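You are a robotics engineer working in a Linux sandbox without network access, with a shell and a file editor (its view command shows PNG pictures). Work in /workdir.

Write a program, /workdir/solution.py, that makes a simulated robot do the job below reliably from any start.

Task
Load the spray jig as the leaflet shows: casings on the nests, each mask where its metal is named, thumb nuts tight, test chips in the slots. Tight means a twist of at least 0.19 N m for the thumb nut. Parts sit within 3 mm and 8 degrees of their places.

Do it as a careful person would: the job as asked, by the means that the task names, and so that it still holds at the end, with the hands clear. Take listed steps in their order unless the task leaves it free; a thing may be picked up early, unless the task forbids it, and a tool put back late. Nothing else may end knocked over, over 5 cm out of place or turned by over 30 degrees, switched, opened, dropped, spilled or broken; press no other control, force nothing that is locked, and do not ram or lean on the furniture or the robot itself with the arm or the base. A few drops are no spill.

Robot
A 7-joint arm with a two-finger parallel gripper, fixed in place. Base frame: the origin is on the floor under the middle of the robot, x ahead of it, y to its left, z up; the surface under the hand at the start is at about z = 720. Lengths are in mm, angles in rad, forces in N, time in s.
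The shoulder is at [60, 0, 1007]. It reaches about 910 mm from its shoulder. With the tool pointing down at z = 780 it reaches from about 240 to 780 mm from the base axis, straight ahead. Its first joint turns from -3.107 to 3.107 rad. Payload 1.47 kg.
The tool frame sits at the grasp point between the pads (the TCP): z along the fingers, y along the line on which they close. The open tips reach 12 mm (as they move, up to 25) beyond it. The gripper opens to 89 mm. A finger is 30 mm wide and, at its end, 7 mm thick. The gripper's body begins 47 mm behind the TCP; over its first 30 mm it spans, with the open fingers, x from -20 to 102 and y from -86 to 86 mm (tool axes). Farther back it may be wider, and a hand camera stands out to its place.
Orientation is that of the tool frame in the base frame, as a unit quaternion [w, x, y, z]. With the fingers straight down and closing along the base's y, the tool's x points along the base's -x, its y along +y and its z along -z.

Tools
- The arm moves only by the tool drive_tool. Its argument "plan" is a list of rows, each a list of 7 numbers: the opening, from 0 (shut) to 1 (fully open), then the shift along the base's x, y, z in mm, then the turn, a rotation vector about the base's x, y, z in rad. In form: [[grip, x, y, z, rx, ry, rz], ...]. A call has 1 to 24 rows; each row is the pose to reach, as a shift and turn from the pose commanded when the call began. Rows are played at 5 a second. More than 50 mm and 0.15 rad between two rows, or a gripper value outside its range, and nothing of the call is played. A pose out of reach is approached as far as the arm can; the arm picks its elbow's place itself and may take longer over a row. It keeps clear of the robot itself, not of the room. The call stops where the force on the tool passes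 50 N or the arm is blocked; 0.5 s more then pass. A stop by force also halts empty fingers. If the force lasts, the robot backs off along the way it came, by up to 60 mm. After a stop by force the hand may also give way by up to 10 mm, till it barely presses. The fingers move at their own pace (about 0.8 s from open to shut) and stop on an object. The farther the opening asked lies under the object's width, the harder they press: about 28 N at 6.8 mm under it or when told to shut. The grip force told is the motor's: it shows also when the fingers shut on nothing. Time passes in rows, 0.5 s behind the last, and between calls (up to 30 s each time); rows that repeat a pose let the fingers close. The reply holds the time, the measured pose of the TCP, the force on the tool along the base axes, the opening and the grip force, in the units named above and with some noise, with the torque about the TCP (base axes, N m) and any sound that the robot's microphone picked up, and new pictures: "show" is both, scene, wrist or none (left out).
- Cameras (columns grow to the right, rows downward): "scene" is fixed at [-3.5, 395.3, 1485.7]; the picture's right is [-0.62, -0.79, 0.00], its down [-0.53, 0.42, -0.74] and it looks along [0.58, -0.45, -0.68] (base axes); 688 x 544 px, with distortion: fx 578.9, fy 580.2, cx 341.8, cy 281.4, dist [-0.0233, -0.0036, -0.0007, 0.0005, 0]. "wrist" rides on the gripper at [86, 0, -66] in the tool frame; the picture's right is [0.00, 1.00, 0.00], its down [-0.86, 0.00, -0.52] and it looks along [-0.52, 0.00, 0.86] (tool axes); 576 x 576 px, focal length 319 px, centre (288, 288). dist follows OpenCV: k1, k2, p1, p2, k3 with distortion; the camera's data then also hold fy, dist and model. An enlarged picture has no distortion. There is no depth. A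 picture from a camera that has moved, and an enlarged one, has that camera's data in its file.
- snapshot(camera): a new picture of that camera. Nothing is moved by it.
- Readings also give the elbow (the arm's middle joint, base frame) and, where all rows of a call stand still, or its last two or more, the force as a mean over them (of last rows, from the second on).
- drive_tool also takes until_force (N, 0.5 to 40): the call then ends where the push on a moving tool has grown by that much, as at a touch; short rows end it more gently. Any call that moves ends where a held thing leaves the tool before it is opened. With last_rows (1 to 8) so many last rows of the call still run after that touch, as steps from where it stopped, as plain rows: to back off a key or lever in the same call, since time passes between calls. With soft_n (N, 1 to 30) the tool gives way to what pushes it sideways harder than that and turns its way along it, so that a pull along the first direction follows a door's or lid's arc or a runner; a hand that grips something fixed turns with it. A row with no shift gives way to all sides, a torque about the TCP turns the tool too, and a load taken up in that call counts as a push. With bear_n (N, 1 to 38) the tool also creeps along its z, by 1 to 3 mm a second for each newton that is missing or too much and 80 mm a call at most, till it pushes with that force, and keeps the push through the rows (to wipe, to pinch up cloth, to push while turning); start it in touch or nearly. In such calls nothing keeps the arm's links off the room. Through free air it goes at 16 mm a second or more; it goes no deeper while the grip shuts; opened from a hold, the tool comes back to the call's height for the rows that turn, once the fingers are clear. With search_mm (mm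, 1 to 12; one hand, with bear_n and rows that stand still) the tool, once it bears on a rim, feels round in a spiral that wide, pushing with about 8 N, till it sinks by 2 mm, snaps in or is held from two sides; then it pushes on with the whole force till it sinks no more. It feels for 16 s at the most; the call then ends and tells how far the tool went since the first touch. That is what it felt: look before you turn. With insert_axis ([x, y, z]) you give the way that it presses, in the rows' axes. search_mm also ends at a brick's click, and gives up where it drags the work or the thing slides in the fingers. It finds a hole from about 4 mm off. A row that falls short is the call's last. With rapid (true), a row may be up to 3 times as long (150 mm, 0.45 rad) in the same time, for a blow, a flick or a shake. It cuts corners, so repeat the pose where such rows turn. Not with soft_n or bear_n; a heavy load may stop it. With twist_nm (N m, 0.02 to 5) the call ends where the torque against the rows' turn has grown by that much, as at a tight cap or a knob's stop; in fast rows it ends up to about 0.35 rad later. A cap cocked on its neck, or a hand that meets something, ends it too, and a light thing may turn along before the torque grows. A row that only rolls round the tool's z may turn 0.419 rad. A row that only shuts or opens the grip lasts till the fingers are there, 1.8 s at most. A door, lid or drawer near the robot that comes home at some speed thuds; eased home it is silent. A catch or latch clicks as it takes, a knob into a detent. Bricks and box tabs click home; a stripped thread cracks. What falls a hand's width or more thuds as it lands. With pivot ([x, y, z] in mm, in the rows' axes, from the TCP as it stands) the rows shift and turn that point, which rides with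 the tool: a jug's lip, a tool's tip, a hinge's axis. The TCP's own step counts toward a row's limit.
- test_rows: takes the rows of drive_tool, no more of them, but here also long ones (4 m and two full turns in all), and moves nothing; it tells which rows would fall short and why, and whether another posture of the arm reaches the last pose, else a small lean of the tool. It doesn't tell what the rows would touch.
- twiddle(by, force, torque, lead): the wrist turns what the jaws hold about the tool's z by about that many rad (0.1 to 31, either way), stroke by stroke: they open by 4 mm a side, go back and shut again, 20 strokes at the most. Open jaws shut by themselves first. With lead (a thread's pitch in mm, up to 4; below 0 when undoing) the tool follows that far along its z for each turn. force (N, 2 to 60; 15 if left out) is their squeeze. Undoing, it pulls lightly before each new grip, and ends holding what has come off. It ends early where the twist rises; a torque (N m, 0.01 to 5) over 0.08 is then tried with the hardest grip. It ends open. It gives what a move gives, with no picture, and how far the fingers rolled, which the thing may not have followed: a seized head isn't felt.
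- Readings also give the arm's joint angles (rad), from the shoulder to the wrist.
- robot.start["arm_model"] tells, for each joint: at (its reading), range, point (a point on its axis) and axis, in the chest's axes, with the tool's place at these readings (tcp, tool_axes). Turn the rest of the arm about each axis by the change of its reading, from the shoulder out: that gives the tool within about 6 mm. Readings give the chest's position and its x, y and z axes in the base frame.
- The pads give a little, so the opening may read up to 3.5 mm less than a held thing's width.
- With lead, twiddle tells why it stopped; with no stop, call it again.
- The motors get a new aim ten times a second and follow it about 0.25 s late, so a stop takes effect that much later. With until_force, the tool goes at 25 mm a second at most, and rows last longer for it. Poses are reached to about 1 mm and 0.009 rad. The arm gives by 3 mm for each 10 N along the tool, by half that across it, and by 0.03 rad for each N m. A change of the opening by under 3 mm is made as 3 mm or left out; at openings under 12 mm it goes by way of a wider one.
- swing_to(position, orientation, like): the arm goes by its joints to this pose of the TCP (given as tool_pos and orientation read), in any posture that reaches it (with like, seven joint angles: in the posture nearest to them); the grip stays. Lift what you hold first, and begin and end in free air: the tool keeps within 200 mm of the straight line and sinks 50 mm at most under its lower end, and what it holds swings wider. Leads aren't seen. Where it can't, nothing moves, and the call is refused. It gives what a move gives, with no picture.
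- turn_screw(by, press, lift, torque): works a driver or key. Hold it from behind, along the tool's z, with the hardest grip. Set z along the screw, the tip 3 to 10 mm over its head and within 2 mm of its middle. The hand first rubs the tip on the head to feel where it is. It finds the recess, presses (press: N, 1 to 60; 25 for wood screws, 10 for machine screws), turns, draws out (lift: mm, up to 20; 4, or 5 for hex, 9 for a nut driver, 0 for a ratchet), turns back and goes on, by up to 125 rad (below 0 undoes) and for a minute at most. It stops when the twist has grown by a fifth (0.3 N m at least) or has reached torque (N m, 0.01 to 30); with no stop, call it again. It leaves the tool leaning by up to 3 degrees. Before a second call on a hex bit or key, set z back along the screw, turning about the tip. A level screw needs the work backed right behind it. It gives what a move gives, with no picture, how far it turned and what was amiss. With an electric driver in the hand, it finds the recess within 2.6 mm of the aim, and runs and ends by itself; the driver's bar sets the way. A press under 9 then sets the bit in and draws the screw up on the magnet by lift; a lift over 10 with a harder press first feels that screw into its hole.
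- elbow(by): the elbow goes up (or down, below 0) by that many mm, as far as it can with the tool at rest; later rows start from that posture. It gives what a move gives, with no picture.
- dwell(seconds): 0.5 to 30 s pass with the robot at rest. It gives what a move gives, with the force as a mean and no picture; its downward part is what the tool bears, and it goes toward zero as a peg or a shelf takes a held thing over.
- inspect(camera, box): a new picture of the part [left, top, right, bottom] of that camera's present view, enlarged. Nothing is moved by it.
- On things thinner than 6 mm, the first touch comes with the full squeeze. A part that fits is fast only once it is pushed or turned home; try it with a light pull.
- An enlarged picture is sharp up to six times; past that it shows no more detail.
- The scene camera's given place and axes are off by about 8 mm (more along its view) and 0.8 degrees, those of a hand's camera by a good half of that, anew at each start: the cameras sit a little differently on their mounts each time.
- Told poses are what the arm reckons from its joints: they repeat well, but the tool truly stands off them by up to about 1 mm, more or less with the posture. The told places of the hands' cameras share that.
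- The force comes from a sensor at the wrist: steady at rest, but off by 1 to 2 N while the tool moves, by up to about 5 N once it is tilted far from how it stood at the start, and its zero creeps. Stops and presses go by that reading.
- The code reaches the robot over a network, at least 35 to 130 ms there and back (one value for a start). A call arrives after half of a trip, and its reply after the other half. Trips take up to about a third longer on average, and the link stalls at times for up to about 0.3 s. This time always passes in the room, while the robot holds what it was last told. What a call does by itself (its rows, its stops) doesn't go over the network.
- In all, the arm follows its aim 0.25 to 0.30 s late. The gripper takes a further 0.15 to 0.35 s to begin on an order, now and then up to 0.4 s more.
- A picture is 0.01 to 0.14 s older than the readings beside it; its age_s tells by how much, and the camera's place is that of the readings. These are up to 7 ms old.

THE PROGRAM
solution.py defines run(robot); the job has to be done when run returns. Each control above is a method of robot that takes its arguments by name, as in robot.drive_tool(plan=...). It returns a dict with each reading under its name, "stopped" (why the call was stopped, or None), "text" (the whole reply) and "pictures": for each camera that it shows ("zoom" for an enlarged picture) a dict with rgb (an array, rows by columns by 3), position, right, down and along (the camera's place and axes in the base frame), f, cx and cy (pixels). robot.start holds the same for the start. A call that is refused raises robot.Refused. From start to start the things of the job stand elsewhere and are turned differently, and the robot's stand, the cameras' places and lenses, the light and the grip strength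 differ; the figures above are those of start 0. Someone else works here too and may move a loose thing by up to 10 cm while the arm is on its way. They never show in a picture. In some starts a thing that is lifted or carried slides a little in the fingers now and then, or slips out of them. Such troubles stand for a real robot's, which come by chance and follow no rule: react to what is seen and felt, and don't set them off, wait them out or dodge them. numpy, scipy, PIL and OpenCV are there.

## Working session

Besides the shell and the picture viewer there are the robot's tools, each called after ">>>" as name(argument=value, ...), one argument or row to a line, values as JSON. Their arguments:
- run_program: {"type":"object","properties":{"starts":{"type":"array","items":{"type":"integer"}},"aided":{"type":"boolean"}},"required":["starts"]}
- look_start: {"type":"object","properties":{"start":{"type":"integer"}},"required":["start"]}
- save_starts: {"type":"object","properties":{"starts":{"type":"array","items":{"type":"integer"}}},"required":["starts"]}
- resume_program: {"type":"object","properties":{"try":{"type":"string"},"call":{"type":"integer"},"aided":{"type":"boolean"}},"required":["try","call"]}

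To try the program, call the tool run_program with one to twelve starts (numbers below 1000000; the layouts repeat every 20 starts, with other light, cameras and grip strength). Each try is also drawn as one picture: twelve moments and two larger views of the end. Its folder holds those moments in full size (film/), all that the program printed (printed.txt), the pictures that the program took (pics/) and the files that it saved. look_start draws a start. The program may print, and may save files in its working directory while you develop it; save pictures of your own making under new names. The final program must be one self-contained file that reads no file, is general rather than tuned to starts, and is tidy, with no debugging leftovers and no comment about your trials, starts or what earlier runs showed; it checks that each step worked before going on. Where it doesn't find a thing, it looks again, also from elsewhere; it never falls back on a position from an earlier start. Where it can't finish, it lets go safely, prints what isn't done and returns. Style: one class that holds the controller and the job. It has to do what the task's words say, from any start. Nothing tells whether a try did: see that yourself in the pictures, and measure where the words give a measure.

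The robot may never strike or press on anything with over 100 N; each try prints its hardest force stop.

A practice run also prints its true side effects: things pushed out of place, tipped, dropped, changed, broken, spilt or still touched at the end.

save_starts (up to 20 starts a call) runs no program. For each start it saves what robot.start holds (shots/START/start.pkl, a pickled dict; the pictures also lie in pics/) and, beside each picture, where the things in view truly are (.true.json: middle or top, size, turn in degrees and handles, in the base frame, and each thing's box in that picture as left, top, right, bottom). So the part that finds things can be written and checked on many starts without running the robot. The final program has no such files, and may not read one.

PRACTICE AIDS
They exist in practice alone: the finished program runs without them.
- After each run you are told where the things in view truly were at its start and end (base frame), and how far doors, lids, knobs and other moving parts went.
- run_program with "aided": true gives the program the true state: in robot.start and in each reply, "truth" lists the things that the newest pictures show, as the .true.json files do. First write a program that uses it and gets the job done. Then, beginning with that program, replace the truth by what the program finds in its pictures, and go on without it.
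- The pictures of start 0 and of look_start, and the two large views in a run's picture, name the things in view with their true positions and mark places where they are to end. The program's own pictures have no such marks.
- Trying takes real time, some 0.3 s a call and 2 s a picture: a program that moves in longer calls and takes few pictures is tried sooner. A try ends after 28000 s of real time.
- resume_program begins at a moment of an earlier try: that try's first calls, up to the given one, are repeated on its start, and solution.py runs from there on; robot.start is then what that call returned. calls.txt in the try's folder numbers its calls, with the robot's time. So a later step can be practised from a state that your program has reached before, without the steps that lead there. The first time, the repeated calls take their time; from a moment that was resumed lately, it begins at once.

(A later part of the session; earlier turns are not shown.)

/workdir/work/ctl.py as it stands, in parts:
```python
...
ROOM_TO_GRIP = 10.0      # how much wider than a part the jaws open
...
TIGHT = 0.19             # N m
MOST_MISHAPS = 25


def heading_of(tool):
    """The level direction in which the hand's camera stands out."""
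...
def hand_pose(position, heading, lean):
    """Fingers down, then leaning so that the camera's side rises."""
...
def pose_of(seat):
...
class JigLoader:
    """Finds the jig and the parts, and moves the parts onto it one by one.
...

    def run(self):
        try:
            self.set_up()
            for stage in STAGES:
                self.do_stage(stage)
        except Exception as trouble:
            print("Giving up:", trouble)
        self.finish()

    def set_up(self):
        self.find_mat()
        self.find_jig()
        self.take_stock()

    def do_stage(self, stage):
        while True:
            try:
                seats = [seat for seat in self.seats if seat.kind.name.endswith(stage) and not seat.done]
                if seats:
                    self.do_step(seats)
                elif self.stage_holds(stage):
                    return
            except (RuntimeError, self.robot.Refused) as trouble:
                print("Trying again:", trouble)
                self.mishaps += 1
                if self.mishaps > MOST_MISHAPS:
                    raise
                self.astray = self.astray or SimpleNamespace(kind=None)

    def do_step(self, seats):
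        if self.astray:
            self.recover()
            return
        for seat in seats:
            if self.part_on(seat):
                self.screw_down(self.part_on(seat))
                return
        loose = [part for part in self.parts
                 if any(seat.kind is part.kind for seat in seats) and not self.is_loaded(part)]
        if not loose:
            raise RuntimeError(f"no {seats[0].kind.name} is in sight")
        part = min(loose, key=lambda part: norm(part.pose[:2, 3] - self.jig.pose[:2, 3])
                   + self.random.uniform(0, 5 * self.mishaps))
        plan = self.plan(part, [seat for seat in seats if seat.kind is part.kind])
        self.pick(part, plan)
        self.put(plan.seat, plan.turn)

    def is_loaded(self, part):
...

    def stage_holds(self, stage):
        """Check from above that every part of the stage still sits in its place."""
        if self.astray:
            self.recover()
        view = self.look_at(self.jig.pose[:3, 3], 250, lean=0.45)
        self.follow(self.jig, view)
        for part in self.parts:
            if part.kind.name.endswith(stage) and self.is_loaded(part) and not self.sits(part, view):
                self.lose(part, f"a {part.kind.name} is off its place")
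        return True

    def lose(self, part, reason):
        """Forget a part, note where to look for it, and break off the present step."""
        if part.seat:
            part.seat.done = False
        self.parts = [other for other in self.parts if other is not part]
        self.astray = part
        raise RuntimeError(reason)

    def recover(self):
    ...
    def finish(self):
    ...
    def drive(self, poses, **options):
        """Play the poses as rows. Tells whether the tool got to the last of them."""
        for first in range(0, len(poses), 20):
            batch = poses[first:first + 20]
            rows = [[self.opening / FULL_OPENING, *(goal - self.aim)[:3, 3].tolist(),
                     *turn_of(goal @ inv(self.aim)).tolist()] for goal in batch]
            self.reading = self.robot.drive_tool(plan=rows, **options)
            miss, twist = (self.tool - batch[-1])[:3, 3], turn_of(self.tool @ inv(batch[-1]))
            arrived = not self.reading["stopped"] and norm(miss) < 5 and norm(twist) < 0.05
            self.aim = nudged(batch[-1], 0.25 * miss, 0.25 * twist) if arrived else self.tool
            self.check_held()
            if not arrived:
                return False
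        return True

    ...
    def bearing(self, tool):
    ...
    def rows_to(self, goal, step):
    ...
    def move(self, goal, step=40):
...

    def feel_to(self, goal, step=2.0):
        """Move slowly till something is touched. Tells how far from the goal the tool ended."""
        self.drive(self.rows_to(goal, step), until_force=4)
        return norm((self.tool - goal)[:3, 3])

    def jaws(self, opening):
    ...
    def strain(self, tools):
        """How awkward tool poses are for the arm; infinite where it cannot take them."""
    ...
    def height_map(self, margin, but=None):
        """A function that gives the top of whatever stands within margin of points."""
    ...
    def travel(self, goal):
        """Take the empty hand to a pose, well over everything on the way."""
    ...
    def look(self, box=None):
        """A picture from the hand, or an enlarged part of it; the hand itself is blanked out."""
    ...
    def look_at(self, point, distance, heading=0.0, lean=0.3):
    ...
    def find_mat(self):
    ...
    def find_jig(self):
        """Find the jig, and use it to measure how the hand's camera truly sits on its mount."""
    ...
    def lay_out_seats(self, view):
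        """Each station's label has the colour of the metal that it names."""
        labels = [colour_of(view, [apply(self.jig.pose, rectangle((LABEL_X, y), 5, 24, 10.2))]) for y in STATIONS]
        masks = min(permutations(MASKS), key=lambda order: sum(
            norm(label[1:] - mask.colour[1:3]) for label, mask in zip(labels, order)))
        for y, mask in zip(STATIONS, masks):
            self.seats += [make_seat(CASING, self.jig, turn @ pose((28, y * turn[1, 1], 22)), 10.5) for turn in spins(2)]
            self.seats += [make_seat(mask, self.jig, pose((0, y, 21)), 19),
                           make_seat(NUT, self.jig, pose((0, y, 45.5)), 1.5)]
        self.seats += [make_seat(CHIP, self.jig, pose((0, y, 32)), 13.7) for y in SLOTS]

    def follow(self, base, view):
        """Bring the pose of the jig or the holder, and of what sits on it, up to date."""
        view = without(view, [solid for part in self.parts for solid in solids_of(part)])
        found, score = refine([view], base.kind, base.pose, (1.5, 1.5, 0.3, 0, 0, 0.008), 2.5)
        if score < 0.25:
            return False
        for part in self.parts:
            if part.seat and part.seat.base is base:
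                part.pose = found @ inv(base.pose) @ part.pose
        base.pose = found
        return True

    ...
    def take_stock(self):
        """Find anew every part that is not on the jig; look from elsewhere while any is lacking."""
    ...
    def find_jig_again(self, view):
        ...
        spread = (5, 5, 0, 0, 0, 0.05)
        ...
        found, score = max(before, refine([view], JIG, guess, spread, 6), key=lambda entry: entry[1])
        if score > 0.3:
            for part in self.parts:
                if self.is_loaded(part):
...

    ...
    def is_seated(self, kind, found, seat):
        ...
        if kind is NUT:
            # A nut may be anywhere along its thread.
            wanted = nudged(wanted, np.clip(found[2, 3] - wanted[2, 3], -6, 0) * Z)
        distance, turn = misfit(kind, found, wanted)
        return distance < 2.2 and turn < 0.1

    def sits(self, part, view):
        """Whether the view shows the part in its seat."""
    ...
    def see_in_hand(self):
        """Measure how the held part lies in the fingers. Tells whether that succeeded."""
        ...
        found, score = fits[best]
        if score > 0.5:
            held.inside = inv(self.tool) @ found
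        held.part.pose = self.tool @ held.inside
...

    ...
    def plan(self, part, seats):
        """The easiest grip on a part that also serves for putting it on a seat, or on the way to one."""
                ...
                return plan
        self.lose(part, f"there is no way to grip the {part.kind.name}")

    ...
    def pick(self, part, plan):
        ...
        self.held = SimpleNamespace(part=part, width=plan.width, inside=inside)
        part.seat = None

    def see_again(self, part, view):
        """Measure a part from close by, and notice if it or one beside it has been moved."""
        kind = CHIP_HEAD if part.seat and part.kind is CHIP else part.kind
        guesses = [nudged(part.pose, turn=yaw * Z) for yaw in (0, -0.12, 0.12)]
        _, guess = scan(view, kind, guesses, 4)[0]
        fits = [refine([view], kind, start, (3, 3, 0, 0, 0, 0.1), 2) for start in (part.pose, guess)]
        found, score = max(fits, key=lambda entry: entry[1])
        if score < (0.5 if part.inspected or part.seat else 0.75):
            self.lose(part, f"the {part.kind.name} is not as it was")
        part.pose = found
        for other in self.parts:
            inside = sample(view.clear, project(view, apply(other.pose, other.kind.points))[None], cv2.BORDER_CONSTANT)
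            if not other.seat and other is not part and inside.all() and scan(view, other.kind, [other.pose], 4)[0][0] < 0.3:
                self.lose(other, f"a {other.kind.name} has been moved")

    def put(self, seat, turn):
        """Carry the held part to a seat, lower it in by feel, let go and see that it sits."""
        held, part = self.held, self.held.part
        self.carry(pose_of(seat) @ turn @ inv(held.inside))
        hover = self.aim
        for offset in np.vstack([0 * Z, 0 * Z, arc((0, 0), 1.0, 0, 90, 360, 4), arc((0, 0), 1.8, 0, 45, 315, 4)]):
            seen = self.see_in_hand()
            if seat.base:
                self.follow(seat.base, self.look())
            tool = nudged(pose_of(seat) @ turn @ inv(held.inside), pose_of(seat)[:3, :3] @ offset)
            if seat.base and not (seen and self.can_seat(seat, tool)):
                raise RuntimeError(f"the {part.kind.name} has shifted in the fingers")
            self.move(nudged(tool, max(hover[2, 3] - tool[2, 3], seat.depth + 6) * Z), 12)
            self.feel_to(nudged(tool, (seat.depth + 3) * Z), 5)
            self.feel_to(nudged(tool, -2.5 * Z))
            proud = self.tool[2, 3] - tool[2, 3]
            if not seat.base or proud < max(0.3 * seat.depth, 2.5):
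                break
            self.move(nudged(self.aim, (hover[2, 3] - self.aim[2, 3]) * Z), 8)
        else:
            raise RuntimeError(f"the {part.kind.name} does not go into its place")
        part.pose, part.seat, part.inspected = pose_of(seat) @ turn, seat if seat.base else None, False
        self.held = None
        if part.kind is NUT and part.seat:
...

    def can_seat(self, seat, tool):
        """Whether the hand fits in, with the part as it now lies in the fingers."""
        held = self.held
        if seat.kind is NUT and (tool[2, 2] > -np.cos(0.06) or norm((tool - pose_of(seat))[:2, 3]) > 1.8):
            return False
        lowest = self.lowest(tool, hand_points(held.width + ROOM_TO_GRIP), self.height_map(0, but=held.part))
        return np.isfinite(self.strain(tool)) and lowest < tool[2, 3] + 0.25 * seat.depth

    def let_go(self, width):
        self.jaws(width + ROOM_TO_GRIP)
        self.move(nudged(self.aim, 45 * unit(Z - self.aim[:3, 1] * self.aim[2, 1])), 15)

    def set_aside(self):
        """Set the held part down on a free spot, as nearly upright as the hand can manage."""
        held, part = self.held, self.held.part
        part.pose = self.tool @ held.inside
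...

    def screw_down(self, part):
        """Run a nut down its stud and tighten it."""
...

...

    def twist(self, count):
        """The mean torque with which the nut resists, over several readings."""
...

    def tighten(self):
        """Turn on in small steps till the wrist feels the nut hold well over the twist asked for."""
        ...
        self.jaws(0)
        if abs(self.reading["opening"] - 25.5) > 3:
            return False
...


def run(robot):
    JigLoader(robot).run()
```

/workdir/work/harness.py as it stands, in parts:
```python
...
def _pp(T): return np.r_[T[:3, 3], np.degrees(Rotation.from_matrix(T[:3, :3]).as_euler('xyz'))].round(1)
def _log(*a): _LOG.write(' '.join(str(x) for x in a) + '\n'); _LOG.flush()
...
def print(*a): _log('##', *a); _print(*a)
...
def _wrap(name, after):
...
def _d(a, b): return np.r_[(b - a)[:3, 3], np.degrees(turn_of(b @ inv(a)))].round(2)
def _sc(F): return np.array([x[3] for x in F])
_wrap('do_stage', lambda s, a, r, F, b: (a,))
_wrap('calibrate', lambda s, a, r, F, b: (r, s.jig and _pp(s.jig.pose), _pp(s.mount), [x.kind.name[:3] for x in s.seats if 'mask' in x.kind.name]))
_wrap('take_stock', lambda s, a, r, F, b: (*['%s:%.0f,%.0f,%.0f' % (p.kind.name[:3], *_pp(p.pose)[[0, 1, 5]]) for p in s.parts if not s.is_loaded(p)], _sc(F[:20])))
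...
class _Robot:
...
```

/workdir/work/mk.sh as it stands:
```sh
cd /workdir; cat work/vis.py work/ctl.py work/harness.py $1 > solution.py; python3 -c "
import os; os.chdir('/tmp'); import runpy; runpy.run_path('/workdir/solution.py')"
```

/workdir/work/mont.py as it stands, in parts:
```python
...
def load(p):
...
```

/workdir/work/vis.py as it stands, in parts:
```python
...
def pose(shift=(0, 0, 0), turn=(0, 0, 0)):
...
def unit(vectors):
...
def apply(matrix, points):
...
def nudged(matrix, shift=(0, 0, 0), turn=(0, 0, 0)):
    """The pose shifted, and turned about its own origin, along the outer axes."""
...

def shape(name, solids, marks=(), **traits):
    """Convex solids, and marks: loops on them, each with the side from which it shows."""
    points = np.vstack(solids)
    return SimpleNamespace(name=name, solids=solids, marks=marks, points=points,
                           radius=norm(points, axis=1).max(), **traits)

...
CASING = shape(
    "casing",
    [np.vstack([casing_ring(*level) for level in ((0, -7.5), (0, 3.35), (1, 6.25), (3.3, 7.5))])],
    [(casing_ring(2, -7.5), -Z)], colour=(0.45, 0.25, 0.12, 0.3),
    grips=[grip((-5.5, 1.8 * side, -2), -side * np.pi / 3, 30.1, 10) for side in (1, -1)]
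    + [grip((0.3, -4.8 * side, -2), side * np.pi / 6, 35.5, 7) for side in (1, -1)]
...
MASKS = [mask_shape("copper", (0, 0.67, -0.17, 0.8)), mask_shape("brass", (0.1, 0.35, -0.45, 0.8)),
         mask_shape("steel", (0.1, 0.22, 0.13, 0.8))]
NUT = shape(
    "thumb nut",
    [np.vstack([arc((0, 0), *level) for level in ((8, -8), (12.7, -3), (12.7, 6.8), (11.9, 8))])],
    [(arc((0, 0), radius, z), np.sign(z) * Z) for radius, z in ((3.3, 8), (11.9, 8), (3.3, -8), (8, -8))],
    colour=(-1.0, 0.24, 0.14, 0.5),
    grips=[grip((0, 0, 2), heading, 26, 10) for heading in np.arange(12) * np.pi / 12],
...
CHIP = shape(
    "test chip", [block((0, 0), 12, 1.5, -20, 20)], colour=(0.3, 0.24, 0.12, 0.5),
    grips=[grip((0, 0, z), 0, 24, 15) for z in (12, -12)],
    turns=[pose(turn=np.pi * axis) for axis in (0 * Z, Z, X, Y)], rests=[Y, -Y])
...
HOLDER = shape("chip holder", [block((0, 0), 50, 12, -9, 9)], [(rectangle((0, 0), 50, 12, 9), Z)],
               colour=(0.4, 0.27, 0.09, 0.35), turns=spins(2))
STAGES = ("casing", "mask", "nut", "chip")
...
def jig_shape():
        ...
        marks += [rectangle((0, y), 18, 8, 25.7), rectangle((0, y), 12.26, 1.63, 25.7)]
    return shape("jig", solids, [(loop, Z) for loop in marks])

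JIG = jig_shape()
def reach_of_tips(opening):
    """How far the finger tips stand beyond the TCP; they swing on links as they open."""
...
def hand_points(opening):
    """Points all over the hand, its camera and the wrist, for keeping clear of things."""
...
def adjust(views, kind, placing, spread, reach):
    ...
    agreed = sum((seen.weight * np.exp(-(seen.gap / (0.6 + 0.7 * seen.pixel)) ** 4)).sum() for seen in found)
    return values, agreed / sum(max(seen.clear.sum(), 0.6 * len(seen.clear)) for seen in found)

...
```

```bash
cd /workdir; python3 - <<'E'
import re
p='work/ctl.py'; s=open(p).read()
def sub(a,b):
    global s
    assert s.count(a)==1,(s.count(a),a); s=s.replace(a,b)
def between(a,b,new):
    global s
    i=s.index(a); j=s.index(b,i); s=s[:i]+new+s[j:]
between("    def run(self):","    def do_step(",'''    def run(self):
        try:
            self.find_mat()
            self.find_jig()
            self.take_stock()
            self.work()
        except Exception as trouble:
            print("Giving up:", trouble)
        self.finish()

    def work(self):
        """Fill the seats stage by stage; check the jig after each stage and after each mishap."""
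        checked = STAGES[0]
        while True:
            try:
                if self.astray:
                    self.recover()
                stage = next((stage for stage in STAGES if self.open_seats(stage)), "done")
                if stage != checked:
                    self.check_jig()
                    checked = stage
                if stage == "done":
                    return
                self.do_step(self.open_seats(stage))
            except (RuntimeError, self.robot.Refused) as trouble:
                print("Trying again:", trouble)
                self.mishaps += 1
                if self.mishaps > MOST_MISHAPS:
                    raise
                self.astray, checked = self.astray or SimpleNamespace(kind=None), None

    def open_seats(self, stage):
        return [seat for seat in self.seats if seat.kind.name.endswith(stage) and not seat.done]

''')
sub('''        if self.astray:
            self.recover()
            return
        for seat in seats:''','''        for seat in seats:''')
between("    def stage_holds(","    def lose(",'''    def check_jig(self):
        """See from above that every part on the jig that is not covered still sits in its place."""
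        view = self.look_at(self.jig.pose[:3, 3], 250, lean=0.45)
        self.follow(self.jig, view)
        loaded = [part for part in self.parts if self.is_loaded(part)]
        for part in loaded:
            gaps = [(other.pose - part.pose)[:3, 3] for other in loaded if other.kind is not part.kind]
            covered_up = any(norm(gap[:2]) < 35 and (gap[2] > 9 or part.kind is CASING) for gap in gaps)
            if not covered_up and not self.sits(part, view):
                self.lose(part, f"a {part.kind.name} is off its place")

''')
sub('''self.aim = nudged(batch[-1], 0.25 * miss, 0.25 * twist) if arrived else self.tool''',
'''steered = arrived and "bear_n" not in options
            self.aim = nudged(batch[-1], 0.25 * miss, 0.25 * twist) if steered else self.tool''')
sub('''    def feel_to(self, goal, step=2.0):
        """Move slowly till something is touched. Tells how far from the goal the tool ended."""
        self.drive(self.rows_to(goal, step), until_force=4)''','''    def feel_to(self, goal, step=2.0, force=4):
        """Move slowly till something is touched. Tells how far from the goal the tool ended."""
        self.drive(self.rows_to(goal, step), until_force=force)''')
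sub("if score < 0.25:\n            return False","if score < 0.45:\n            return False")
sub("        if score > 0.3:\n","        if score > 0.5:\n")
sub("return distance < 2.2 and turn < 0.1","return distance < 2.5 and turn < 0.11")
sub('''        self.lose(part, f"there is no way to grip the {part.kind.name}")''','''        self.push_clear(part)
        self.lose(part, f"the {part.kind.name} had to be pushed clear to be gripped")''')
sub('''        part.seat = None

    def see_again(''','''        part.seat = None
        if part.kind is NUT and min(part.pose[2, 2], -tool[2, 2]) > 0.99:
            self.grip_narrowest(plan.width)

    def grip_narrowest(self, width):
        """A knurl is not quite round, and sits steadiest in the jaws where it is narrowest."""
        height, cloud = self.height_map(2, but=self.held.part), hand_points(width + ROOM_TO_GRIP)
        for _ in range(2):
            turned = nudged(self.aim, turn=0.26 * Z)
            if self.reading["opening"] < width - 1.4 or self.lowest(turned, cloud, height) > turned[2, 3]:
                return
            self.jaws(width + ROOM_TO_GRIP)
            self.move(turned)
            self.jaws(width - 9)

    def push_clear(self, part):
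        """With the shut fingers, push a part that cannot be gripped along the freest way."""
        height, cloud = self.height_map(1, but=part), hand_points(0)
        centre, points = part.pose[:3, 3], apply(part.pose, part.kind.points)
        core = centre + (points - centre) * (0.7, 0.7, 1)
        crowded = self.height_map(part.kind.radius + 15, but=part)
        options = []
        for angle, turn in product(heading_of(self.jig.pose) + np.arange(16) * np.pi / 8, range(4)):
            way = np.array([np.cos(angle), np.sin(angle), 0])
            behind = ((centre - points) @ way).max() + (7 if turn % 2 else 15) + 5
            steps = np.arange(20, 130, 5)
            length = steps[np.argmin(crowded(centre + steps[:, None] * way) + steps / 20)]
            tool = hand_pose(centre - behind * way, angle + turn * np.pi / 2, 0)
            z = max(self.lowest(nudged(tool, step * way), cloud, height) for step in range(0, length + 6, 5))
            tool[2, 3] = max(z + 1.5, points[:, 2].min() + 1 + reach_of_tips(0))
            bite = points[:, 2].max() - tool[2, 3] + reach_of_tips(0)
            snag = max((height(core + step * way) - points[:, 2].min()).max() for step in range(10, length, 5))
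            cost = self.strain(tool) + self.strain(nudged(tool, length * way)) + length / 100
            cost += max(snag, 0) / 2 + max(6 - bite, 0) + (crowded(centre + length * way) - self.level) / 10
            options.append((cost + self.random.uniform(0, 0.1 * self.mishaps), tool, (length + 5) * way))
        cost, tool, shift = min(options, key=lambda option: option[0])
        if np.isfinite(cost):
            self.opening = 0.0
            self.travel(nudged(tool, 40 * Z))
            self.feel_to(tool, 4)
            start = self.tool
            self.feel_to(nudged(self.aim, shift), 4)
            part.pose = nudged(part.pose, (self.tool - start)[:3, 3])
            self.move(nudged(self.aim, -3 * unit(shift)))

    def see_again(''')
between("        for offset in np.vstack([0 * Z","        part.pose, part.seat, part.inspected =",'''        for offset in SEARCH_PATTERN:
            seen = self.see_in_hand()
            if seat.base:
                self.follow(seat.base, self.look())
            tool = pose_of(seat) @ turn @ inv(held.inside)
            tool = nudged(tool, apply(pose(turn=heading_of(tool) * Z), (*offset, 0)))
            if seat.base and not (seen and self.can_seat(seat, tool)):
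                raise RuntimeError(f"the {part.kind.name} has shifted in the fingers")
            self.move(nudged(tool, max(hover[2, 3] - tool[2, 3], seat.depth + 6) * Z), 12)
            if self.lower_in(seat, tool) or not seat.base:
                break
            self.move(nudged(self.aim, (hover[2, 3] - self.aim[2, 3]) * Z), 8)
        else:
            raise RuntimeError(f"the {part.kind.name} does not go into its place")
''')
between("    def can_seat(","    def let_go(",'''    def can_seat(self, seat, tool):
        """Whether the hand fits in, with the part as it now lies in the fingers."""
        held = self.held
        lowest = self.lowest(tool, hand_points(held.width + ROOM_TO_GRIP), self.height_map(0, but=held.part))
        return np.isfinite(self.strain(tool)) and lowest < tool[2, 3] + 0.25 * seat.depth

    def lower_in(self, seat, tool):
        """Lower the held part by feel. Tells whether it went all the way into its seat."""
        self.feel_to(nudged(tool, (seat.depth + 3) * Z), 5)
        self.feel_to(nudged(tool, -2.5 * Z), 0.7 if seat.kind is NUT else 1.5)
        if self.tool[2, 3] - tool[2, 3] > max(0.3 * seat.depth, 2.5):
            return False
        return seat.kind is not NUT or not seat.base or self.catch_thread(pose_of(seat))

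''')
between("    def screw_down(","    def twist(",'''    def catch_thread(self, stud):
        """Press the nut on its stud and start it. A light pull tells whether it has caught."""
        self.drive([self.aim] * 5, soft_n=1, bear_n=4)
        self.drive([stud @ pose(turn=-angle * Z) @ inv(stud) @ self.aim for angle in np.arange(1, 9) / 10],
                   soft_n=1, bear_n=4)
        caught = self.feel_to(nudged(self.aim, 5 * Z), 0.6, force=8) > 3
        if not caught:
            self.move(stud @ pose(turn=0.8 * Z) @ inv(stud) @ self.aim)
        return caught

    def screw_down(self, part):
        """Run a nut down its stud and tighten it."""
        tool = hand_pose(part.pose[:3, 3] + (reach_of_tips(NUT_WIDTH) - 4) * Z, self.bearing(part.pose), 0)
        self.jaws(NUT_WIDTH + ROOM_TO_GRIP)
        if norm((self.tool - tool)[:3, 3]) > 15:
            self.travel(nudged(tool, 30 * Z))
        if self.feel_to(tool, 4) > 2.5:
            self.lose(part, "the fingers met something beside the thumb nut")
        for _ in range(8):
            self.reading = self.robot.twiddle(by=25, torque=0.15, lead=1.0)
            self.aim, self.opening = self.tool, self.reading["opening"]
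            if self.opening < NUT_WIDTH - 5:
                break
            if self.reading["stopped"] and self.tighten():
                self.let_go(NUT_WIDTH)
                part.pose = nudged(pose_of(part.seat), -THREAD_RUN * Z)
                if not self.sits(part, self.look()):
                    break
                part.seat.done = True
                return
            self.jaws(NUT_WIDTH + ROOM_TO_GRIP)
        self.lose(part, "the thumb nut did not screw down")

''')
sub('''abs(self.reading["opening"] - 25.5) > 3:''','''abs(self.reading["opening"] - NUT_WIDTH) > 4:''')
sub("MOST_MISHAPS = 25\n",'''NUT_WIDTH = 26.0
THREAD_RUN = 6.0         # from where a nut catches down to the mask
MOST_MISHAPS = 25
# Where a part is tried in turn, ahead of and beside the place that the camera gives.
SEARCH_PATTERN = ((0, 0), (0, 0), (-1, 0), (1, 0), (0, 1), (0, -1), (-2, 0), (2, 0), (0, 2), (0, -2))
''')
sub("np.clip(found[2, 3] - wanted[2, 3], -6, 0)","np.clip(found[2, 3] - wanted[2, 3], -THREAD_RUN, 0)")
sub("pose((0, y, 45.5)), 1.5)","pose((0, y, 46)), 1.5)")
open(p,'w').write(s)
p='work/vis.py'; s=open(p).read()
sub('''def shape(name, solids, marks=(), **traits):
    """Convex solids, and marks: loops on them, each with the side from which it shows."""
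    points = np.vstack(solids)
    return SimpleNamespace(name=name, solids=solids, marks=marks, points=points,''','''def shape(name, solids, marks=(), shown=0.6, **traits):
    """Convex solids, and marks: loops on them, each with the side from which it shows. A full
    score needs the share shown of its outline in sight."""
    points = np.vstack(solids)
    return SimpleNamespace(name=name, solids=solids, marks=marks, shown=shown, points=points,''')
sub('''[(loop, Z) for loop in marks])''','''[(loop, Z) for loop in marks], shown=0.2)''')
sub("0.6 * len(seen.clear)","kind.shown * len(seen.clear)")
open(p,'w').write(s)
p='work/harness.py'; s=open(p).read()
sub("_wrap('do_stage', lambda s, a, r, F, b: (a,))\n","""_wrap('check_jig', lambda s, a, r, F, b: ())
_wrap('catch_thread', lambda s, a, r, F, b: (r, _d(a[0], s.tool), s.reading['contact_force']))
_wrap('push_clear', lambda s, a, r, F, b: (_pp(a[0].pose), _pp(s.tool)))
""")
s=s.replace("""def run(robot):
    global _R
    _R = _Robot(robot); j = JigLoader(_R); t = time.process_time()
""","""_KINDS = {k.name: k for k in (CASING, *MASKS, NUT, CHIP, HOLDER, JIG)}
class _P(pickle.Pickler):
    def persistent_id(s, o): return next((n for n, k in _KINDS.items() if k is o), None)
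class _U(pickle.Unpickler):
    def persistent_load(s, n): return _KINDS[n]
def _saving(name):
    f = getattr(JigLoader, name)
    def g(self, *a):
        _P(open(f'state{_R.n}.pkl', 'wb')).dump({k: v for k, v in vars(self).items() if k not in ('robot', 'reading') and not callable(v)}); _log('@', _R.n, name)
        return f(self, *a)
    setattr(JigLoader, name, g)
_saving('do_step'); _saving('recover')
def run(robot):
    global _R
    _R = _Robot(robot); t = time.process_time()
    if 'STATE' in globals():
        import io, base64
        j = JigLoader.__new__(JigLoader); vars(j).update(_U(io.BytesIO(base64.b64decode(STATE))).load()); j.robot = _R; _R.n = STATE_N; j.reading = robot.start
        _R.start = _R.snapshot(camera='wrist'); j.reading = _R.start; j.find_mat = j.find_jig = lambda: None
        def once(): del j.take_stock
        j.take_stock = once
    else: j = JigLoader(_R)
""")
open(p,'w').write(s)
E
cat > work/res.sh <<'E'
# usage: res.sh RUN CALL [extra]
cd /workdir; python3 -c "
import base64; print('STATE_N = $2\nSTATE =', repr(base64.b64encode(open('runs/$1/state$2.pkl','rb').read())))" > work/_state.py; [ -n "$3" ] && cat $3 >> work/_state.py; sh work/mk.sh work/_state.py
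E
sh work/mk.sh
```

```text
(no output)
```

>>> run_program(
  starts=[1,6,10,11],
)

```text
start 1: the program ran to its end; ended at 3520 s after 3147 calls; force stops 0; side effects: none; picture: runs/018_start1/film.png
truly, at the start (base frame, mm): white casing middle [725.0, 290.0, 735.0], turned -82.0 degrees; white casing middle [725.0, 220.0, 735.0], turned -100.0 degrees; white casing middle [655.0, 290.0, 735.0], turned -87.0 degrees; white casing middle [655.0, 220.0, 735.0], turned 82.0 degrees; white casing middle [585.0, 290.0, 735.0], turned 95.0 degrees; white casing middle [585.0, 220.0, 735.0], turned 86.0 degrees; brass spray mask middle [665.0, -402.0, 739.0], turned -88.0 degrees; steel spray mask middle [665.0, -487.0, 739.0], turned -92.0 degrees; copper spray mask middle [665.0, -317.0, 739.0], turned -89.0 degrees; test chip middle [510.0, 280.0, 751.0], turned -90.0 degrees; test chip middle [510.0, 230.0, 751.0], turned -90.0 degrees; thumb nut middle [540.0, -315.0, 736.0], turned -90.0 degrees; thumb nut middle [540.0, -377.0, 736.0], turned -90.0 degrees; thumb nut middle [540.0, -439.0, 736.0], turned -90.0 degrees; spray jig middle [625.0, -105.0, 747.0], turned -90.0 degrees; spray jig board middle [625.0, -95.0, 733.0], turned -90.0 degrees
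truly, at the end (base frame, mm): white casing middle [656.0, -107.0, 750.0], turned -92.0 degrees; white casing middle [660.0, -22.0, 750.0], turned -92.0 degrees; white casing middle [652.0, -192.0, 750.0], turned -92.0 degrees; white casing middle [601.0, -105.0, 750.0], turned 87.0 degrees; white casing middle [605.0, -20.0, 750.0], turned 87.0 degrees; white casing middle [597.0, -190.0, 750.0], turned 87.0 degrees; brass spray mask middle [632.0, -21.0, 749.0], turned -93.0 degrees; steel spray mask middle [628.0, -106.0, 749.0], turned -93.0 degrees; copper spray mask middle [625.0, -191.0, 749.0], turned -93.0 degrees; test chip middle [635.0, 31.0, 760.0], turned -2.0 degrees; test chip middle [622.0, -242.0, 760.0], turned 178.0 degrees; thumb nut middle [625.0, -191.0, 768.0], turned 110.0 degrees; thumb nut middle [628.0, -106.0, 768.0], turned 156.0 degrees; thumb nut middle [632.0, -21.0, 768.0], turned 179.0 degrees; spray jig middle [623.0, -106.0, 747.0], turned -93.0 degrees; spray jig board middle [624.0, -95.0, 733.0], turned -90.0 degrees
Trying again: the fingers met something beside the thumb nut
Trying again: the fingers met something beside the thumb nut
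Trying again: the thumb nut did not screw down
Trying again: the thumb nut did not screw down
The jig is loaded.

start 6: the program ran to its end; ended at 4477 s after 3915 calls; force stops 0; side effects: none; picture: runs/018_start6/film.png
truly, at the start (base frame, mm): white casing middle [725.0, 290.0, 735.0], turned -82.0 degrees; white casing middle [725.0, 220.0, 735.0], turned -100.0 degrees; white casing middle [655.0, 290.0, 735.0], turned -87.0 degrees; white casing middle [655.0, 220.0, 735.0], turned 82.0 degrees; white casing middle [585.0, 290.0, 735.0], turned 95.0 degrees; white casing middle [585.0, 220.0, 735.0], turned 86.0 degrees; brass spray mask middle [665.0, -402.0, 739.0], turned -88.0 degrees; steel spray mask middle [665.0, -487.0, 739.0], turned -92.0 degrees; copper spray mask middle [665.0, -317.0, 739.0], turned -89.0 degrees; test chip middle [510.0, 280.0, 751.0], turned -90.0 degrees; test chip middle [510.0, 230.0, 751.0], turned -90.0 degrees; thumb nut middle [540.0, -315.0, 736.0], turned -90.0 degrees; thumb nut middle [540.0, -377.0, 736.0], turned -90.0 degrees; thumb nut middle [540.0, -439.0, 736.0], turned -90.0 degrees; spray jig middle [625.0, -105.0, 747.0], turned -90.0 degrees; spray jig board middle [625.0, -95.0, 733.0], turned -90.0 degrees
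truly, at the end (base frame, mm): white casing middle [650.0, -194.0, 750.0], turned -93.0 degrees; white casing middle [657.0, -24.0, 750.0], turned -93.0 degrees; white casing middle [653.0, -109.0, 750.0], turned -93.0 degrees; white casing middle [598.0, -107.0, 750.0], turned 87.0 degrees; white casing middle [602.0, -22.0, 750.0], turned 88.0 degrees; white casing middle [595.0, -191.0, 750.0], turned 87.0 degrees; brass spray mask middle [629.0, -23.0, 749.0], turned -93.0 degrees; steel spray mask middle [626.0, -108.0, 749.0], turned -93.0 degrees; copper spray mask middle [623.0, -193.0, 749.0], turned -93.0 degrees; test chip middle [511.0, 280.0, 751.0], turned -90.0 degrees; test chip middle [637.0, 121.0, 729.0], turned -94.0 degrees; thumb nut middle [622.0, -193.0, 768.0], turned 119.0 degrees; thumb nut middle [626.0, -108.0, 768.0], turned 157.0 degrees; thumb nut middle [630.0, -23.0, 768.0], turned 174.0 degrees; spray jig middle [621.0, -107.0, 747.0], turned -93.0 degrees; spray jig board middle [625.0, -96.0, 733.0], turned -90.0 degrees
Trying again: the thumb nut did not screw down
Trying again: the fingers met something beside the thumb nut
Trying again: the thumb nut slipped out of the fingers
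Trying again: the arm fell short of a pose
Trying again: the thumb nut slipped out of the fingers
Trying again: the thumb nut did not screw down
Trying again: the test chip does not go into its place
Trying again: the test chip had to be pushed clear to be gripped
Trying again: the test chip slipped out of the fingers
Trying again: the fingers did not close on the test chip
Trying again: the fingers did not close on the test chip
Trying again: the fingers did not close on the test chip
Trying again: the fingers did not close on the test chip
Trying again: the test chip had to be pushed clear to be gripped
Trying again: the fingers did not close on the test chip
Trying again: the fingers did not close on the test chip
Trying again: the fingers did not close on the test chip
Trying again: the fingers did not close on the test chip
Trying again: the fingers did not close on the test chip
Trying again: the test chip had to be pushed clear to be gripped
Trying again: the test chip has shifted in the fingers
Trying again: the fingers did not close on the test chip
Trying again: the fingers did not close on the test chip
Trying again: the fingers did not close on the test chip
Trying again: the fingers did not close on the test chip
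Trying again: the fingers did not close on the test chip
Giving up: the fingers did not close on the test chip
Not done: test chip, test chip

start 10: the program ran to its end; ended at 4296 s after 3827 calls; force stops 0; side effects: none; picture: runs/018_start10/film.png
truly, at the start (base frame, mm): white casing middle [725.0, 290.0, 735.0], turned -82.0 degrees; white casing middle [725.0, 220.0, 735.0], turned -100.0 degrees; white casing middle [655.0, 290.0, 735.0], turned -87.0 degrees; white casing middle [655.0, 220.0, 735.0], turned 82.0 degrees; white casing middle [585.0, 290.0, 735.0], turned 95.0 degrees; white casing middle [585.0, 220.0, 735.0], turned 86.0 degrees; brass spray mask middle [665.0, -402.0, 739.0], turned -88.0 degrees; steel spray mask middle [665.0, -487.0, 739.0], turned -92.0 degrees; copper spray mask middle [665.0, -317.0, 739.0], turned -89.0 degrees; test chip middle [510.0, 280.0, 751.0], turned -90.0 degrees; test chip middle [510.0, 230.0, 751.0], turned -90.0 degrees; thumb nut middle [540.0, -315.0, 736.0], turned -90.0 degrees; thumb nut middle [540.0, -377.0, 736.0], turned -90.0 degrees; thumb nut middle [540.0, -439.0, 736.0], turned -90.0 degrees; spray jig middle [625.0, -105.0, 747.0], turned -90.0 degrees; spray jig board middle [625.0, -95.0, 733.0], turned -90.0 degrees
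truly, at the end (base frame, mm): white casing middle [657.0, -105.0, 750.0], turned -93.0 degrees; white casing middle [662.0, -21.0, 750.0], turned -93.0 degrees; white casing middle [653.0, -190.0, 750.0], turned -93.0 degrees; white casing middle [607.0, -18.0, 750.0], turned 87.0 degrees; white casing middle [602.0, -103.0, 750.0], turned 87.0 degrees; white casing middle [598.0, -187.0, 750.0], turned 87.0 degrees; brass spray mask middle [634.0, -19.0, 749.0], turned -94.0 degrees; steel spray mask middle [630.0, -104.0, 749.0], turned -94.0 degrees; copper spray mask middle [626.0, -189.0, 749.0], turned -94.0 degrees; test chip middle [624.0, -241.0, 760.0], turned 178.0 degrees; test chip middle [638.0, 33.0, 760.0], turned 177.0 degrees; thumb nut middle [626.0, -189.0, 768.0], turned 155.0 degrees; thumb nut middle [630.0, -104.0, 768.0], turned 151.0 degrees; thumb nut middle [634.0, -19.0, 768.0], turned 125.0 degrees; spray jig middle [625.0, -104.0, 747.0], turned -93.0 degrees; spray jig board middle [625.0, -94.0, 733.0], turned -90.0 degrees
Trying again: the fingers met something beside the thumb nut
Trying again: the thumb nut did not screw down
Trying again: the thumb nut did not screw down
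Trying again: the thumb nut did not screw down
Trying again: the test chip does not go into its place
Trying again: the fingers did not close on the test chip
Trying again: the test chip does not go into its place
The jig is loaded.

start 11: the program ran to its end; ended at 2998 s after 2483 calls; force stops 0; side effects: none; picture: runs/018_start11/film.png
truly, at the start (base frame, mm): white casing middle [725.0, 290.0, 735.0], turned -82.0 degrees; white casing middle [725.0, 220.0, 735.0], turned -100.0 degrees; white casing middle [655.0, 290.0, 735.0], turned -87.0 degrees; white casing middle [655.0, 220.0, 735.0], turned 82.0 degrees; white casing middle [585.0, 290.0, 735.0], turned 95.0 degrees; white casing middle [585.0, 220.0, 735.0], turned 86.0 degrees; brass spray mask middle [665.0, -402.0, 739.0], turned -88.0 degrees; steel spray mask middle [665.0, -487.0, 739.0], turned -92.0 degrees; copper spray mask middle [665.0, -317.0, 739.0], turned -89.0 degrees; test chip middle [510.0, 280.0, 751.0], turned -90.0 degrees; test chip middle [510.0, 230.0, 751.0], turned -90.0 degrees; thumb nut middle [540.0, -315.0, 736.0], turned -90.0 degrees; thumb nut middle [540.0, -377.0, 736.0], turned -90.0 degrees; thumb nut middle [540.0, -439.0, 736.0], turned -90.0 degrees; spray jig board middle [625.0, -95.0, 733.0], turned -90.0 degrees; spray jig middle [625.0, -105.0, 747.0], turned -90.0 degrees
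truly, at the end (base frame, mm): white casing middle [654.0, -191.0, 750.0], turned -92.0 degrees; white casing middle [660.0, -21.0, 750.0], turned -92.0 degrees; white casing middle [657.0, -106.0, 750.0], turned -92.0 degrees; white casing middle [599.0, -189.0, 750.0], turned 88.0 degrees; white casing middle [604.0, -19.0, 750.0], turned 87.0 degrees; white casing middle [602.0, -104.0, 750.0], turned 87.0 degrees; brass spray mask middle [633.0, -20.0, 749.0], turned -93.0 degrees; steel spray mask middle [629.0, -105.0, 749.0], turned -93.0 degrees; copper spray mask middle [626.0, -190.0, 749.0], turned -93.0 degrees; test chip middle [624.0, -242.0, 760.0], turned 178.0 degrees; test chip middle [635.0, 32.0, 760.0], turned 178.0 degrees; thumb nut middle [626.0, -190.0, 768.0], turned 119.0 degrees; thumb nut middle [629.0, -105.0, 768.0], turned 169.0 degrees; thumb nut middle [632.0, -20.0, 768.0], turned 166.0 degrees; spray jig middle [624.0, -105.0, 747.0], turned -92.0 degrees; spray jig board middle [625.0, -95.0, 733.0], turned -90.0 degrees
Trying again: the thumb nut did not screw down
Trying again: the test chip does not go into its place
The jig is loaded.
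```

```bash
cd /workdir; awk '/plan thumb nut/{f=1} f' runs/018_start11/log.txt | awk '/twist/{printf "%s ", $NF; next} {print}' | cut -c1-260 | head -60
```

```text
350/233 plan thumb nut [ 540.5 -315.2  735.     0.     0.    -3.3] -> [ 630.4 -190.2  772.9    0.     0.     0.1] w 26 cost -1.29 in [ 0.  -0.  21.8] head/lean [(-0.58, -0.0), (-0.52, -0.0)]
354/236 see_again [-1.    0.43  0.    0.    0.   -6.38] [0.89 0.89]
358/239 feel_to [ 0.1   0.25  0.37 -0.07  0.15  0.08] [-0.4, 0.4, -0.4] False
365/243 pick op 23.9 26.8 err [-0.03  0.    0.57  0.   -0.   -0.07]
373/251 see_in_hand [-1.31 -0.02  0.24 -0.48 -1.62 -1.82] [0.97 0.97 0.98 0.97 0.97]
373/252 follow [ 0.01 -0.13  0.41  0.    0.   -0.07] [0.79]
379/255 feel_to [-0.1  -0.48  1.91  0.09  0.06 -0.06] [-0.4, 0.4, 0.1] True
385/258 feel_to [-0.7   1.9  -6.1   0.21  0.27 -0.07] [1.1, 0.1, -0.5] True
385/258 catch_thread True [  -1.31    0.86   20.76  140.05 -112.51    2.34] [1.1, 0.1, -0.5]
453/261 twiddle [629.8, -190.6, 792.3] 18.85 7 [-0.9, 0.4, -0.3] q7 2.831 op 38.5 None
516/263 twiddle [629.2, -190.8, 790.1] 15.708 6 [-0.8, 0.9, -0.4] q7 2.82 op 38.5 None
for -0.019 0.037 0.068 0.017 0.075 0.06 0.087 0.105 0.103 0.113 0.108 0.125 0.105 0.152 0.197 0.165 0.172 0.2 0.131 670/410 tighten False [ 629.2 -191.   787.9  180.     0.9 -105.3] 24.4
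for 0.004 0.243 0.202 0.193 0.19 0.202 0.213 0.155 0.17 0.147 0.143 0.075 0.065 0.07 0.13 0.225 0.245 0.208 800/552 tighten False [ 629.2 -190.9  788.3  179.9    1.1  -74. ] 24.4
for -0.016 0.237 0.24 0.198 0.203 0.187 0.155 0.137 0.105 0.122 0.062 0.047 0.017 0.098 0.135 0.238 0.195 0.19 929/693 tighten False [ 629.4 -190.8  788.3  179.8    1.4 -127.7] 24.7
for -0.018 0.137 0.065 0.132 0.135 0.133 0.023 0.04 0.012 0.028 0.2 0.242 0.208 0.228 0.17 0.192 0.175 0.167 0.117 1067/841 tighten False [ 629.4 -190.6  786.5  179.8    1.3  -96.3] 25.5
for -0.025 0.117 0.117 0.073 0.06 0.017 0.238 0.303 1138/909 tighten True [ 629.1 -190.5  786.8  179.7    1.5 -131. ] 24.4
1141/912 sits True [-1.86 -0.83 -0.09  3.64 -2.58 -1.61] [0.87]
@ 912 do_step
1141/912 plan thumb nut [ 539.9 -377.5  735.     0.     0.    -1.7] -> [ 630.3 -105.4  773.3    0.     0.    15. ] w 26 cost -1.24 in [ 0.   0.  21.8] head/lean [(-0.55, -0.0), (-0.26, -0.0)]
1146/915 see_again [-0.67  0.8   0.    0.    0.   -2.49] [0.99 0.98]
1150/918 feel_to [ 0.26 -0.07 -0.23 -0.   -0.   -0.24] [-1.0, 1.8, 0.6] False
1157/922 pick op 24.4 27.2 err [-0.25  0.   -0.13  0.   -0.   -0.24]
1166/930 see_in_hand [-2.55 -0.04  1.58  1.24 -1.23 -3.18] [0.98 0.98 0.98 0.97 0.98]
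1166/931 follow [-0.31 -1.18 -0.05  0.    0.   -0.75] [0.88]
1180/938 catch_thread False [  2.12  -1.46  25.61 176.23 -31.19   1.26] [-1.0, 1.6, 0.2]
1180/940 see_in_hand [ 0.03 -0.   -0.03 -0.15  0.03  1.64] [0.98 0.98 0.98 0.98 0.97]
1180/941 follow [-0.16 -0.18  0.2   0.    0.    0.06] [0.89]
1186/944 feel_to [0.29 0.23 1.73 0.13 0.09 0.08] [-1.2, 1.8, 1.1] True
1194/948 catch_thread False [  1.49   0.03  25.11 176.53 -28.02   1.44] [-0.9, 2.3, 0.4]
1195/950 see_in_hand [-0.03 -0.    0.02 -0.08 -0.05  0.15] [0.97 0.97 0.97 0.97 0.97]
1195/951 follow [ 0.17  0.43  0.01  0.    0.   -0.04] [0.89]
1199/954 feel_to [-1.12  0.43  0.6   0.08  0.27 -0.03] [-2.7, 3.3, 0.7] True
1206/957 feel_to [-0.1   0.   -5.    0.04 -0.16  0.  ] [-0.6, 1.4, 1.0] True
1206/957 catch_thread True [  0.12  -0.01  21.2  151.84 -94.52   1.08] [-0.6, 1.4, 1.0]
1274/960 twiddle [630.3, -106.2, 792.1] 19.024 7 [-1.0, 2.2, 0.4] q7 2.972 op 38.5 None
1339/962 twiddle [630.1, -106.1, 790.4] 15.708 6 [-1.2, 2.2, 0.5] q7 2.971 op 37.2 None
for -0.006 0.07 0.067 0.09 0.103 0.113 0.133 0.137 0.118 0.138 0.173 0.165 0.178 0.168 0.155 0.183 0.235 0.225 0.168 1489/1110 tighten False [ 629.8 -105.8  789.7  180.     0.2 -100.3] 24.4
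for -0.005 0.215 0.197 0.168 0.188 0.162 0.16 0.12 0.087 0.107 0.052 0.122 0.16 0.228 0.238 0.258 0.162 0.149 1619/1252 tighten False [ 629.7 -105.2  788.9 -180.     0.2  -68.2] 24.7
for -0.01 0.222 0.157 0.142 0.158 0.122 0.122 0.048 0.028 0.062 0.208 0.225 0.253 0.238 0.22 0.215 0.141 1743/1387 tighten False [ 630.1 -105.5  789.3  179.9   -0.1 -122.1] 25.2
for 0.01 0.208 0.142 0.103 0.115 0.265 0.265 0.237 0.225 0.182 0.157 0.187 0.118 0.033 1856/1505 tighten False [ 629.8 -105.9  790.   180.     0.2  -90.8] 26.0
for -0.004 0.082 0.225 0.245 0.237 0.197 0.205 0.202 0.203 0.112 0.182 0.14 0.143 0.125 0.065 -0.053 1978/1635 tighten False [ 629.6 -105.4  788.6  179.9    0.1  -60.6] 25.5
for 0.009 0.113 0.255 0.263 0.232 0.223 0.205 0.177 0.142 0.09 0.093 0.052 0.047 0.062 0.173 0.23 0.28 0.237 2108/1776 tighten False [ 630.3 -104.9  789.2 -179.8    0.4 -127.2] 24.7
## Trying again: the thumb nut did not screw down
@ 1777 recover
2124/1786 identify thumb nut [ 630. -106.  737.] [ 629.1 -106.1  768.2    0.2   -0.    59.6] [0.97 0.97 0.97 0.97 0.97 0.97 0.97 0.97]
2130/1788 follow [-0.61  0.03 -0.77  0.    0.   -0.81] [0.96]
2130/1788 sits True [ 0.21 -0.35  0.53  0.24 -0.2  -0.05] [0.99]
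2130/1788 sits True [-0.19 -0.05  0.   -1.58 -0.39  0.04] [0.91]
2130/1788 sits True [ 0.8  -0.01 -0.14 -0.64 -0.82 -0.33] [0.96]
2130/1788 check_jig
@ 1788 do_step
for 0.008 0.275 0.29 2170/1816 tighten True [ 628.5 -105.6  787.9 -180.    -0.1  -37.9] 24.4
2173/1819 sits True [-0.84  0.7  -0.25  0.04 -0.05  0.93] [0.95]
@ 1819 do_step
2173/1819 plan thumb nut [ 539.9 -439.7  735.     0.     0.    -2.6] -> [631.6 -21.3 772.7   0.    0.   13.5] w 26 cost -1.20 in [ 0.   0.  21.8] head/lean [(-0.57, -0.0), (-0.29, -0.0)]
2177/1822 see_again [-0.86  0.93  0.    0.    0.    6.73] [0.98 0.98]
2181/1825 feel_to [-0.03 -0.44  0.07  0.11 -0.03 -0.26] [-2.0, 2.4, 0.1] False
2183/1826 pick op 24.4 28.0 err [-0.15  0.    0.27 -0.11  0.03 -0.26]
2193/1834 see_in_hand [-1.56 -0.04  1.01  1.66 -2.01 -2.15] [0.98 0.98 0.98 0.98 0.98]
2193/1835 follow [0.13 0.03 0.48 0.   0.   0.03] [0.81]
```

```bash
cd /workdir; for d in runs/01[2-8]*; do echo $d $(stat -c %y $d/solution.py $d/log.txt $d/film.png $d/calls.txt 2>/dev/null | cut -c12-19) $(ls $d/pics | wc -l); done; nproc; tail -qn1 runs/018*/log.txt; sed -n 259,280p runs/018_start11/calls.txt | tr '\n' ';'; ls -l --time-style=full-iso runs/018_start11/state*.pkl | awk '{print $7,$9}' | cut -c1-8,19- | sort | tr '\n' ' '
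```

```text
runs/012_start1 21:37:14 00:00:00 00:00:00 10
runs/013_start1 21:44:25 00:00:00 00:00:00 26
runs/014_start1 21:47:33 00:00:00 00:00:00 24
runs/015_start1 21:50:23 00:00:00 00:00:00 36
runs/016_start1 21:59:03 00:00:00 00:00:00 14
runs/017_start1 22:01:28 00:00:00 00:00:00 46
runs/018_start1 22:09:25 00:04:50 00:00:00 00:00:00 178
runs/018_start10 22:09:28 00:23:58 00:00:00 00:00:00 288
runs/018_start11 22:09:25 23:48:17 00:00:00 00:00:00 226
runs/018_start6 22:09:28 00:20:28 00:00:00 00:00:00 414
2
cpu 46
cpu 66
cpu 69
cpu 196
259 386.3 s drive_tool;260 388.5 s drive_tool;261 452.8 s twiddle;262 453.8 s drive_tool;263 515.8 s twiddle;264 517.4 s drive_tool;265 550.7 s twiddle;266 551.5 s drive_tool;267 552.4 s drive_tool;268 553.2 s drive_tool;269 554.0 s drive_tool;270 554.9 s drive_tool;271 555.7 s drive_tool;272 556.5 s drive_tool;273 557.3 s drive_tool;274 558.9 s drive_tool;275 559.7 s drive_tool;276 560.5 s drive_tool;277 561.3 s drive_tool;278 562.1 s drive_tool;279 563.0 s drive_tool;280 563.8 s drive_tool;22:10:58 runs/018_start11/state31.pkl 22:11:29 runs/018_start11/state50.pkl 22:11:58 runs/018_start11/state72.pkl 22:12:31 runs/018_start11/state95.pkl 22:13:05 runs/018_start11/state118.pkl 22:13:40 runs/018_start11/state141.pkl 22:14:11 runs/018_start11/state165.pkl 22:14:39 runs/018_start11/state185.pkl 22:15:15 runs/018_start11/state208.pkl 22:15:47 runs/018_start11/state233.pkl 22:50:17 runs/018_start11/state912.pkl 23:23:36 runs/018_start11/state1777.pkl 23:23:50 runs/018_start11/state1788.pkl 23:24:56 runs/018_start11/state1819.pkl 23:45:10 runs/018_start11/state2336.pkl 23:46:47 runs/018_start11/state2409.pkl 23:47:08 runs/018_start11/state2426.pkl 23:47:39 runs/018_start11/state2449.pkl 
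```

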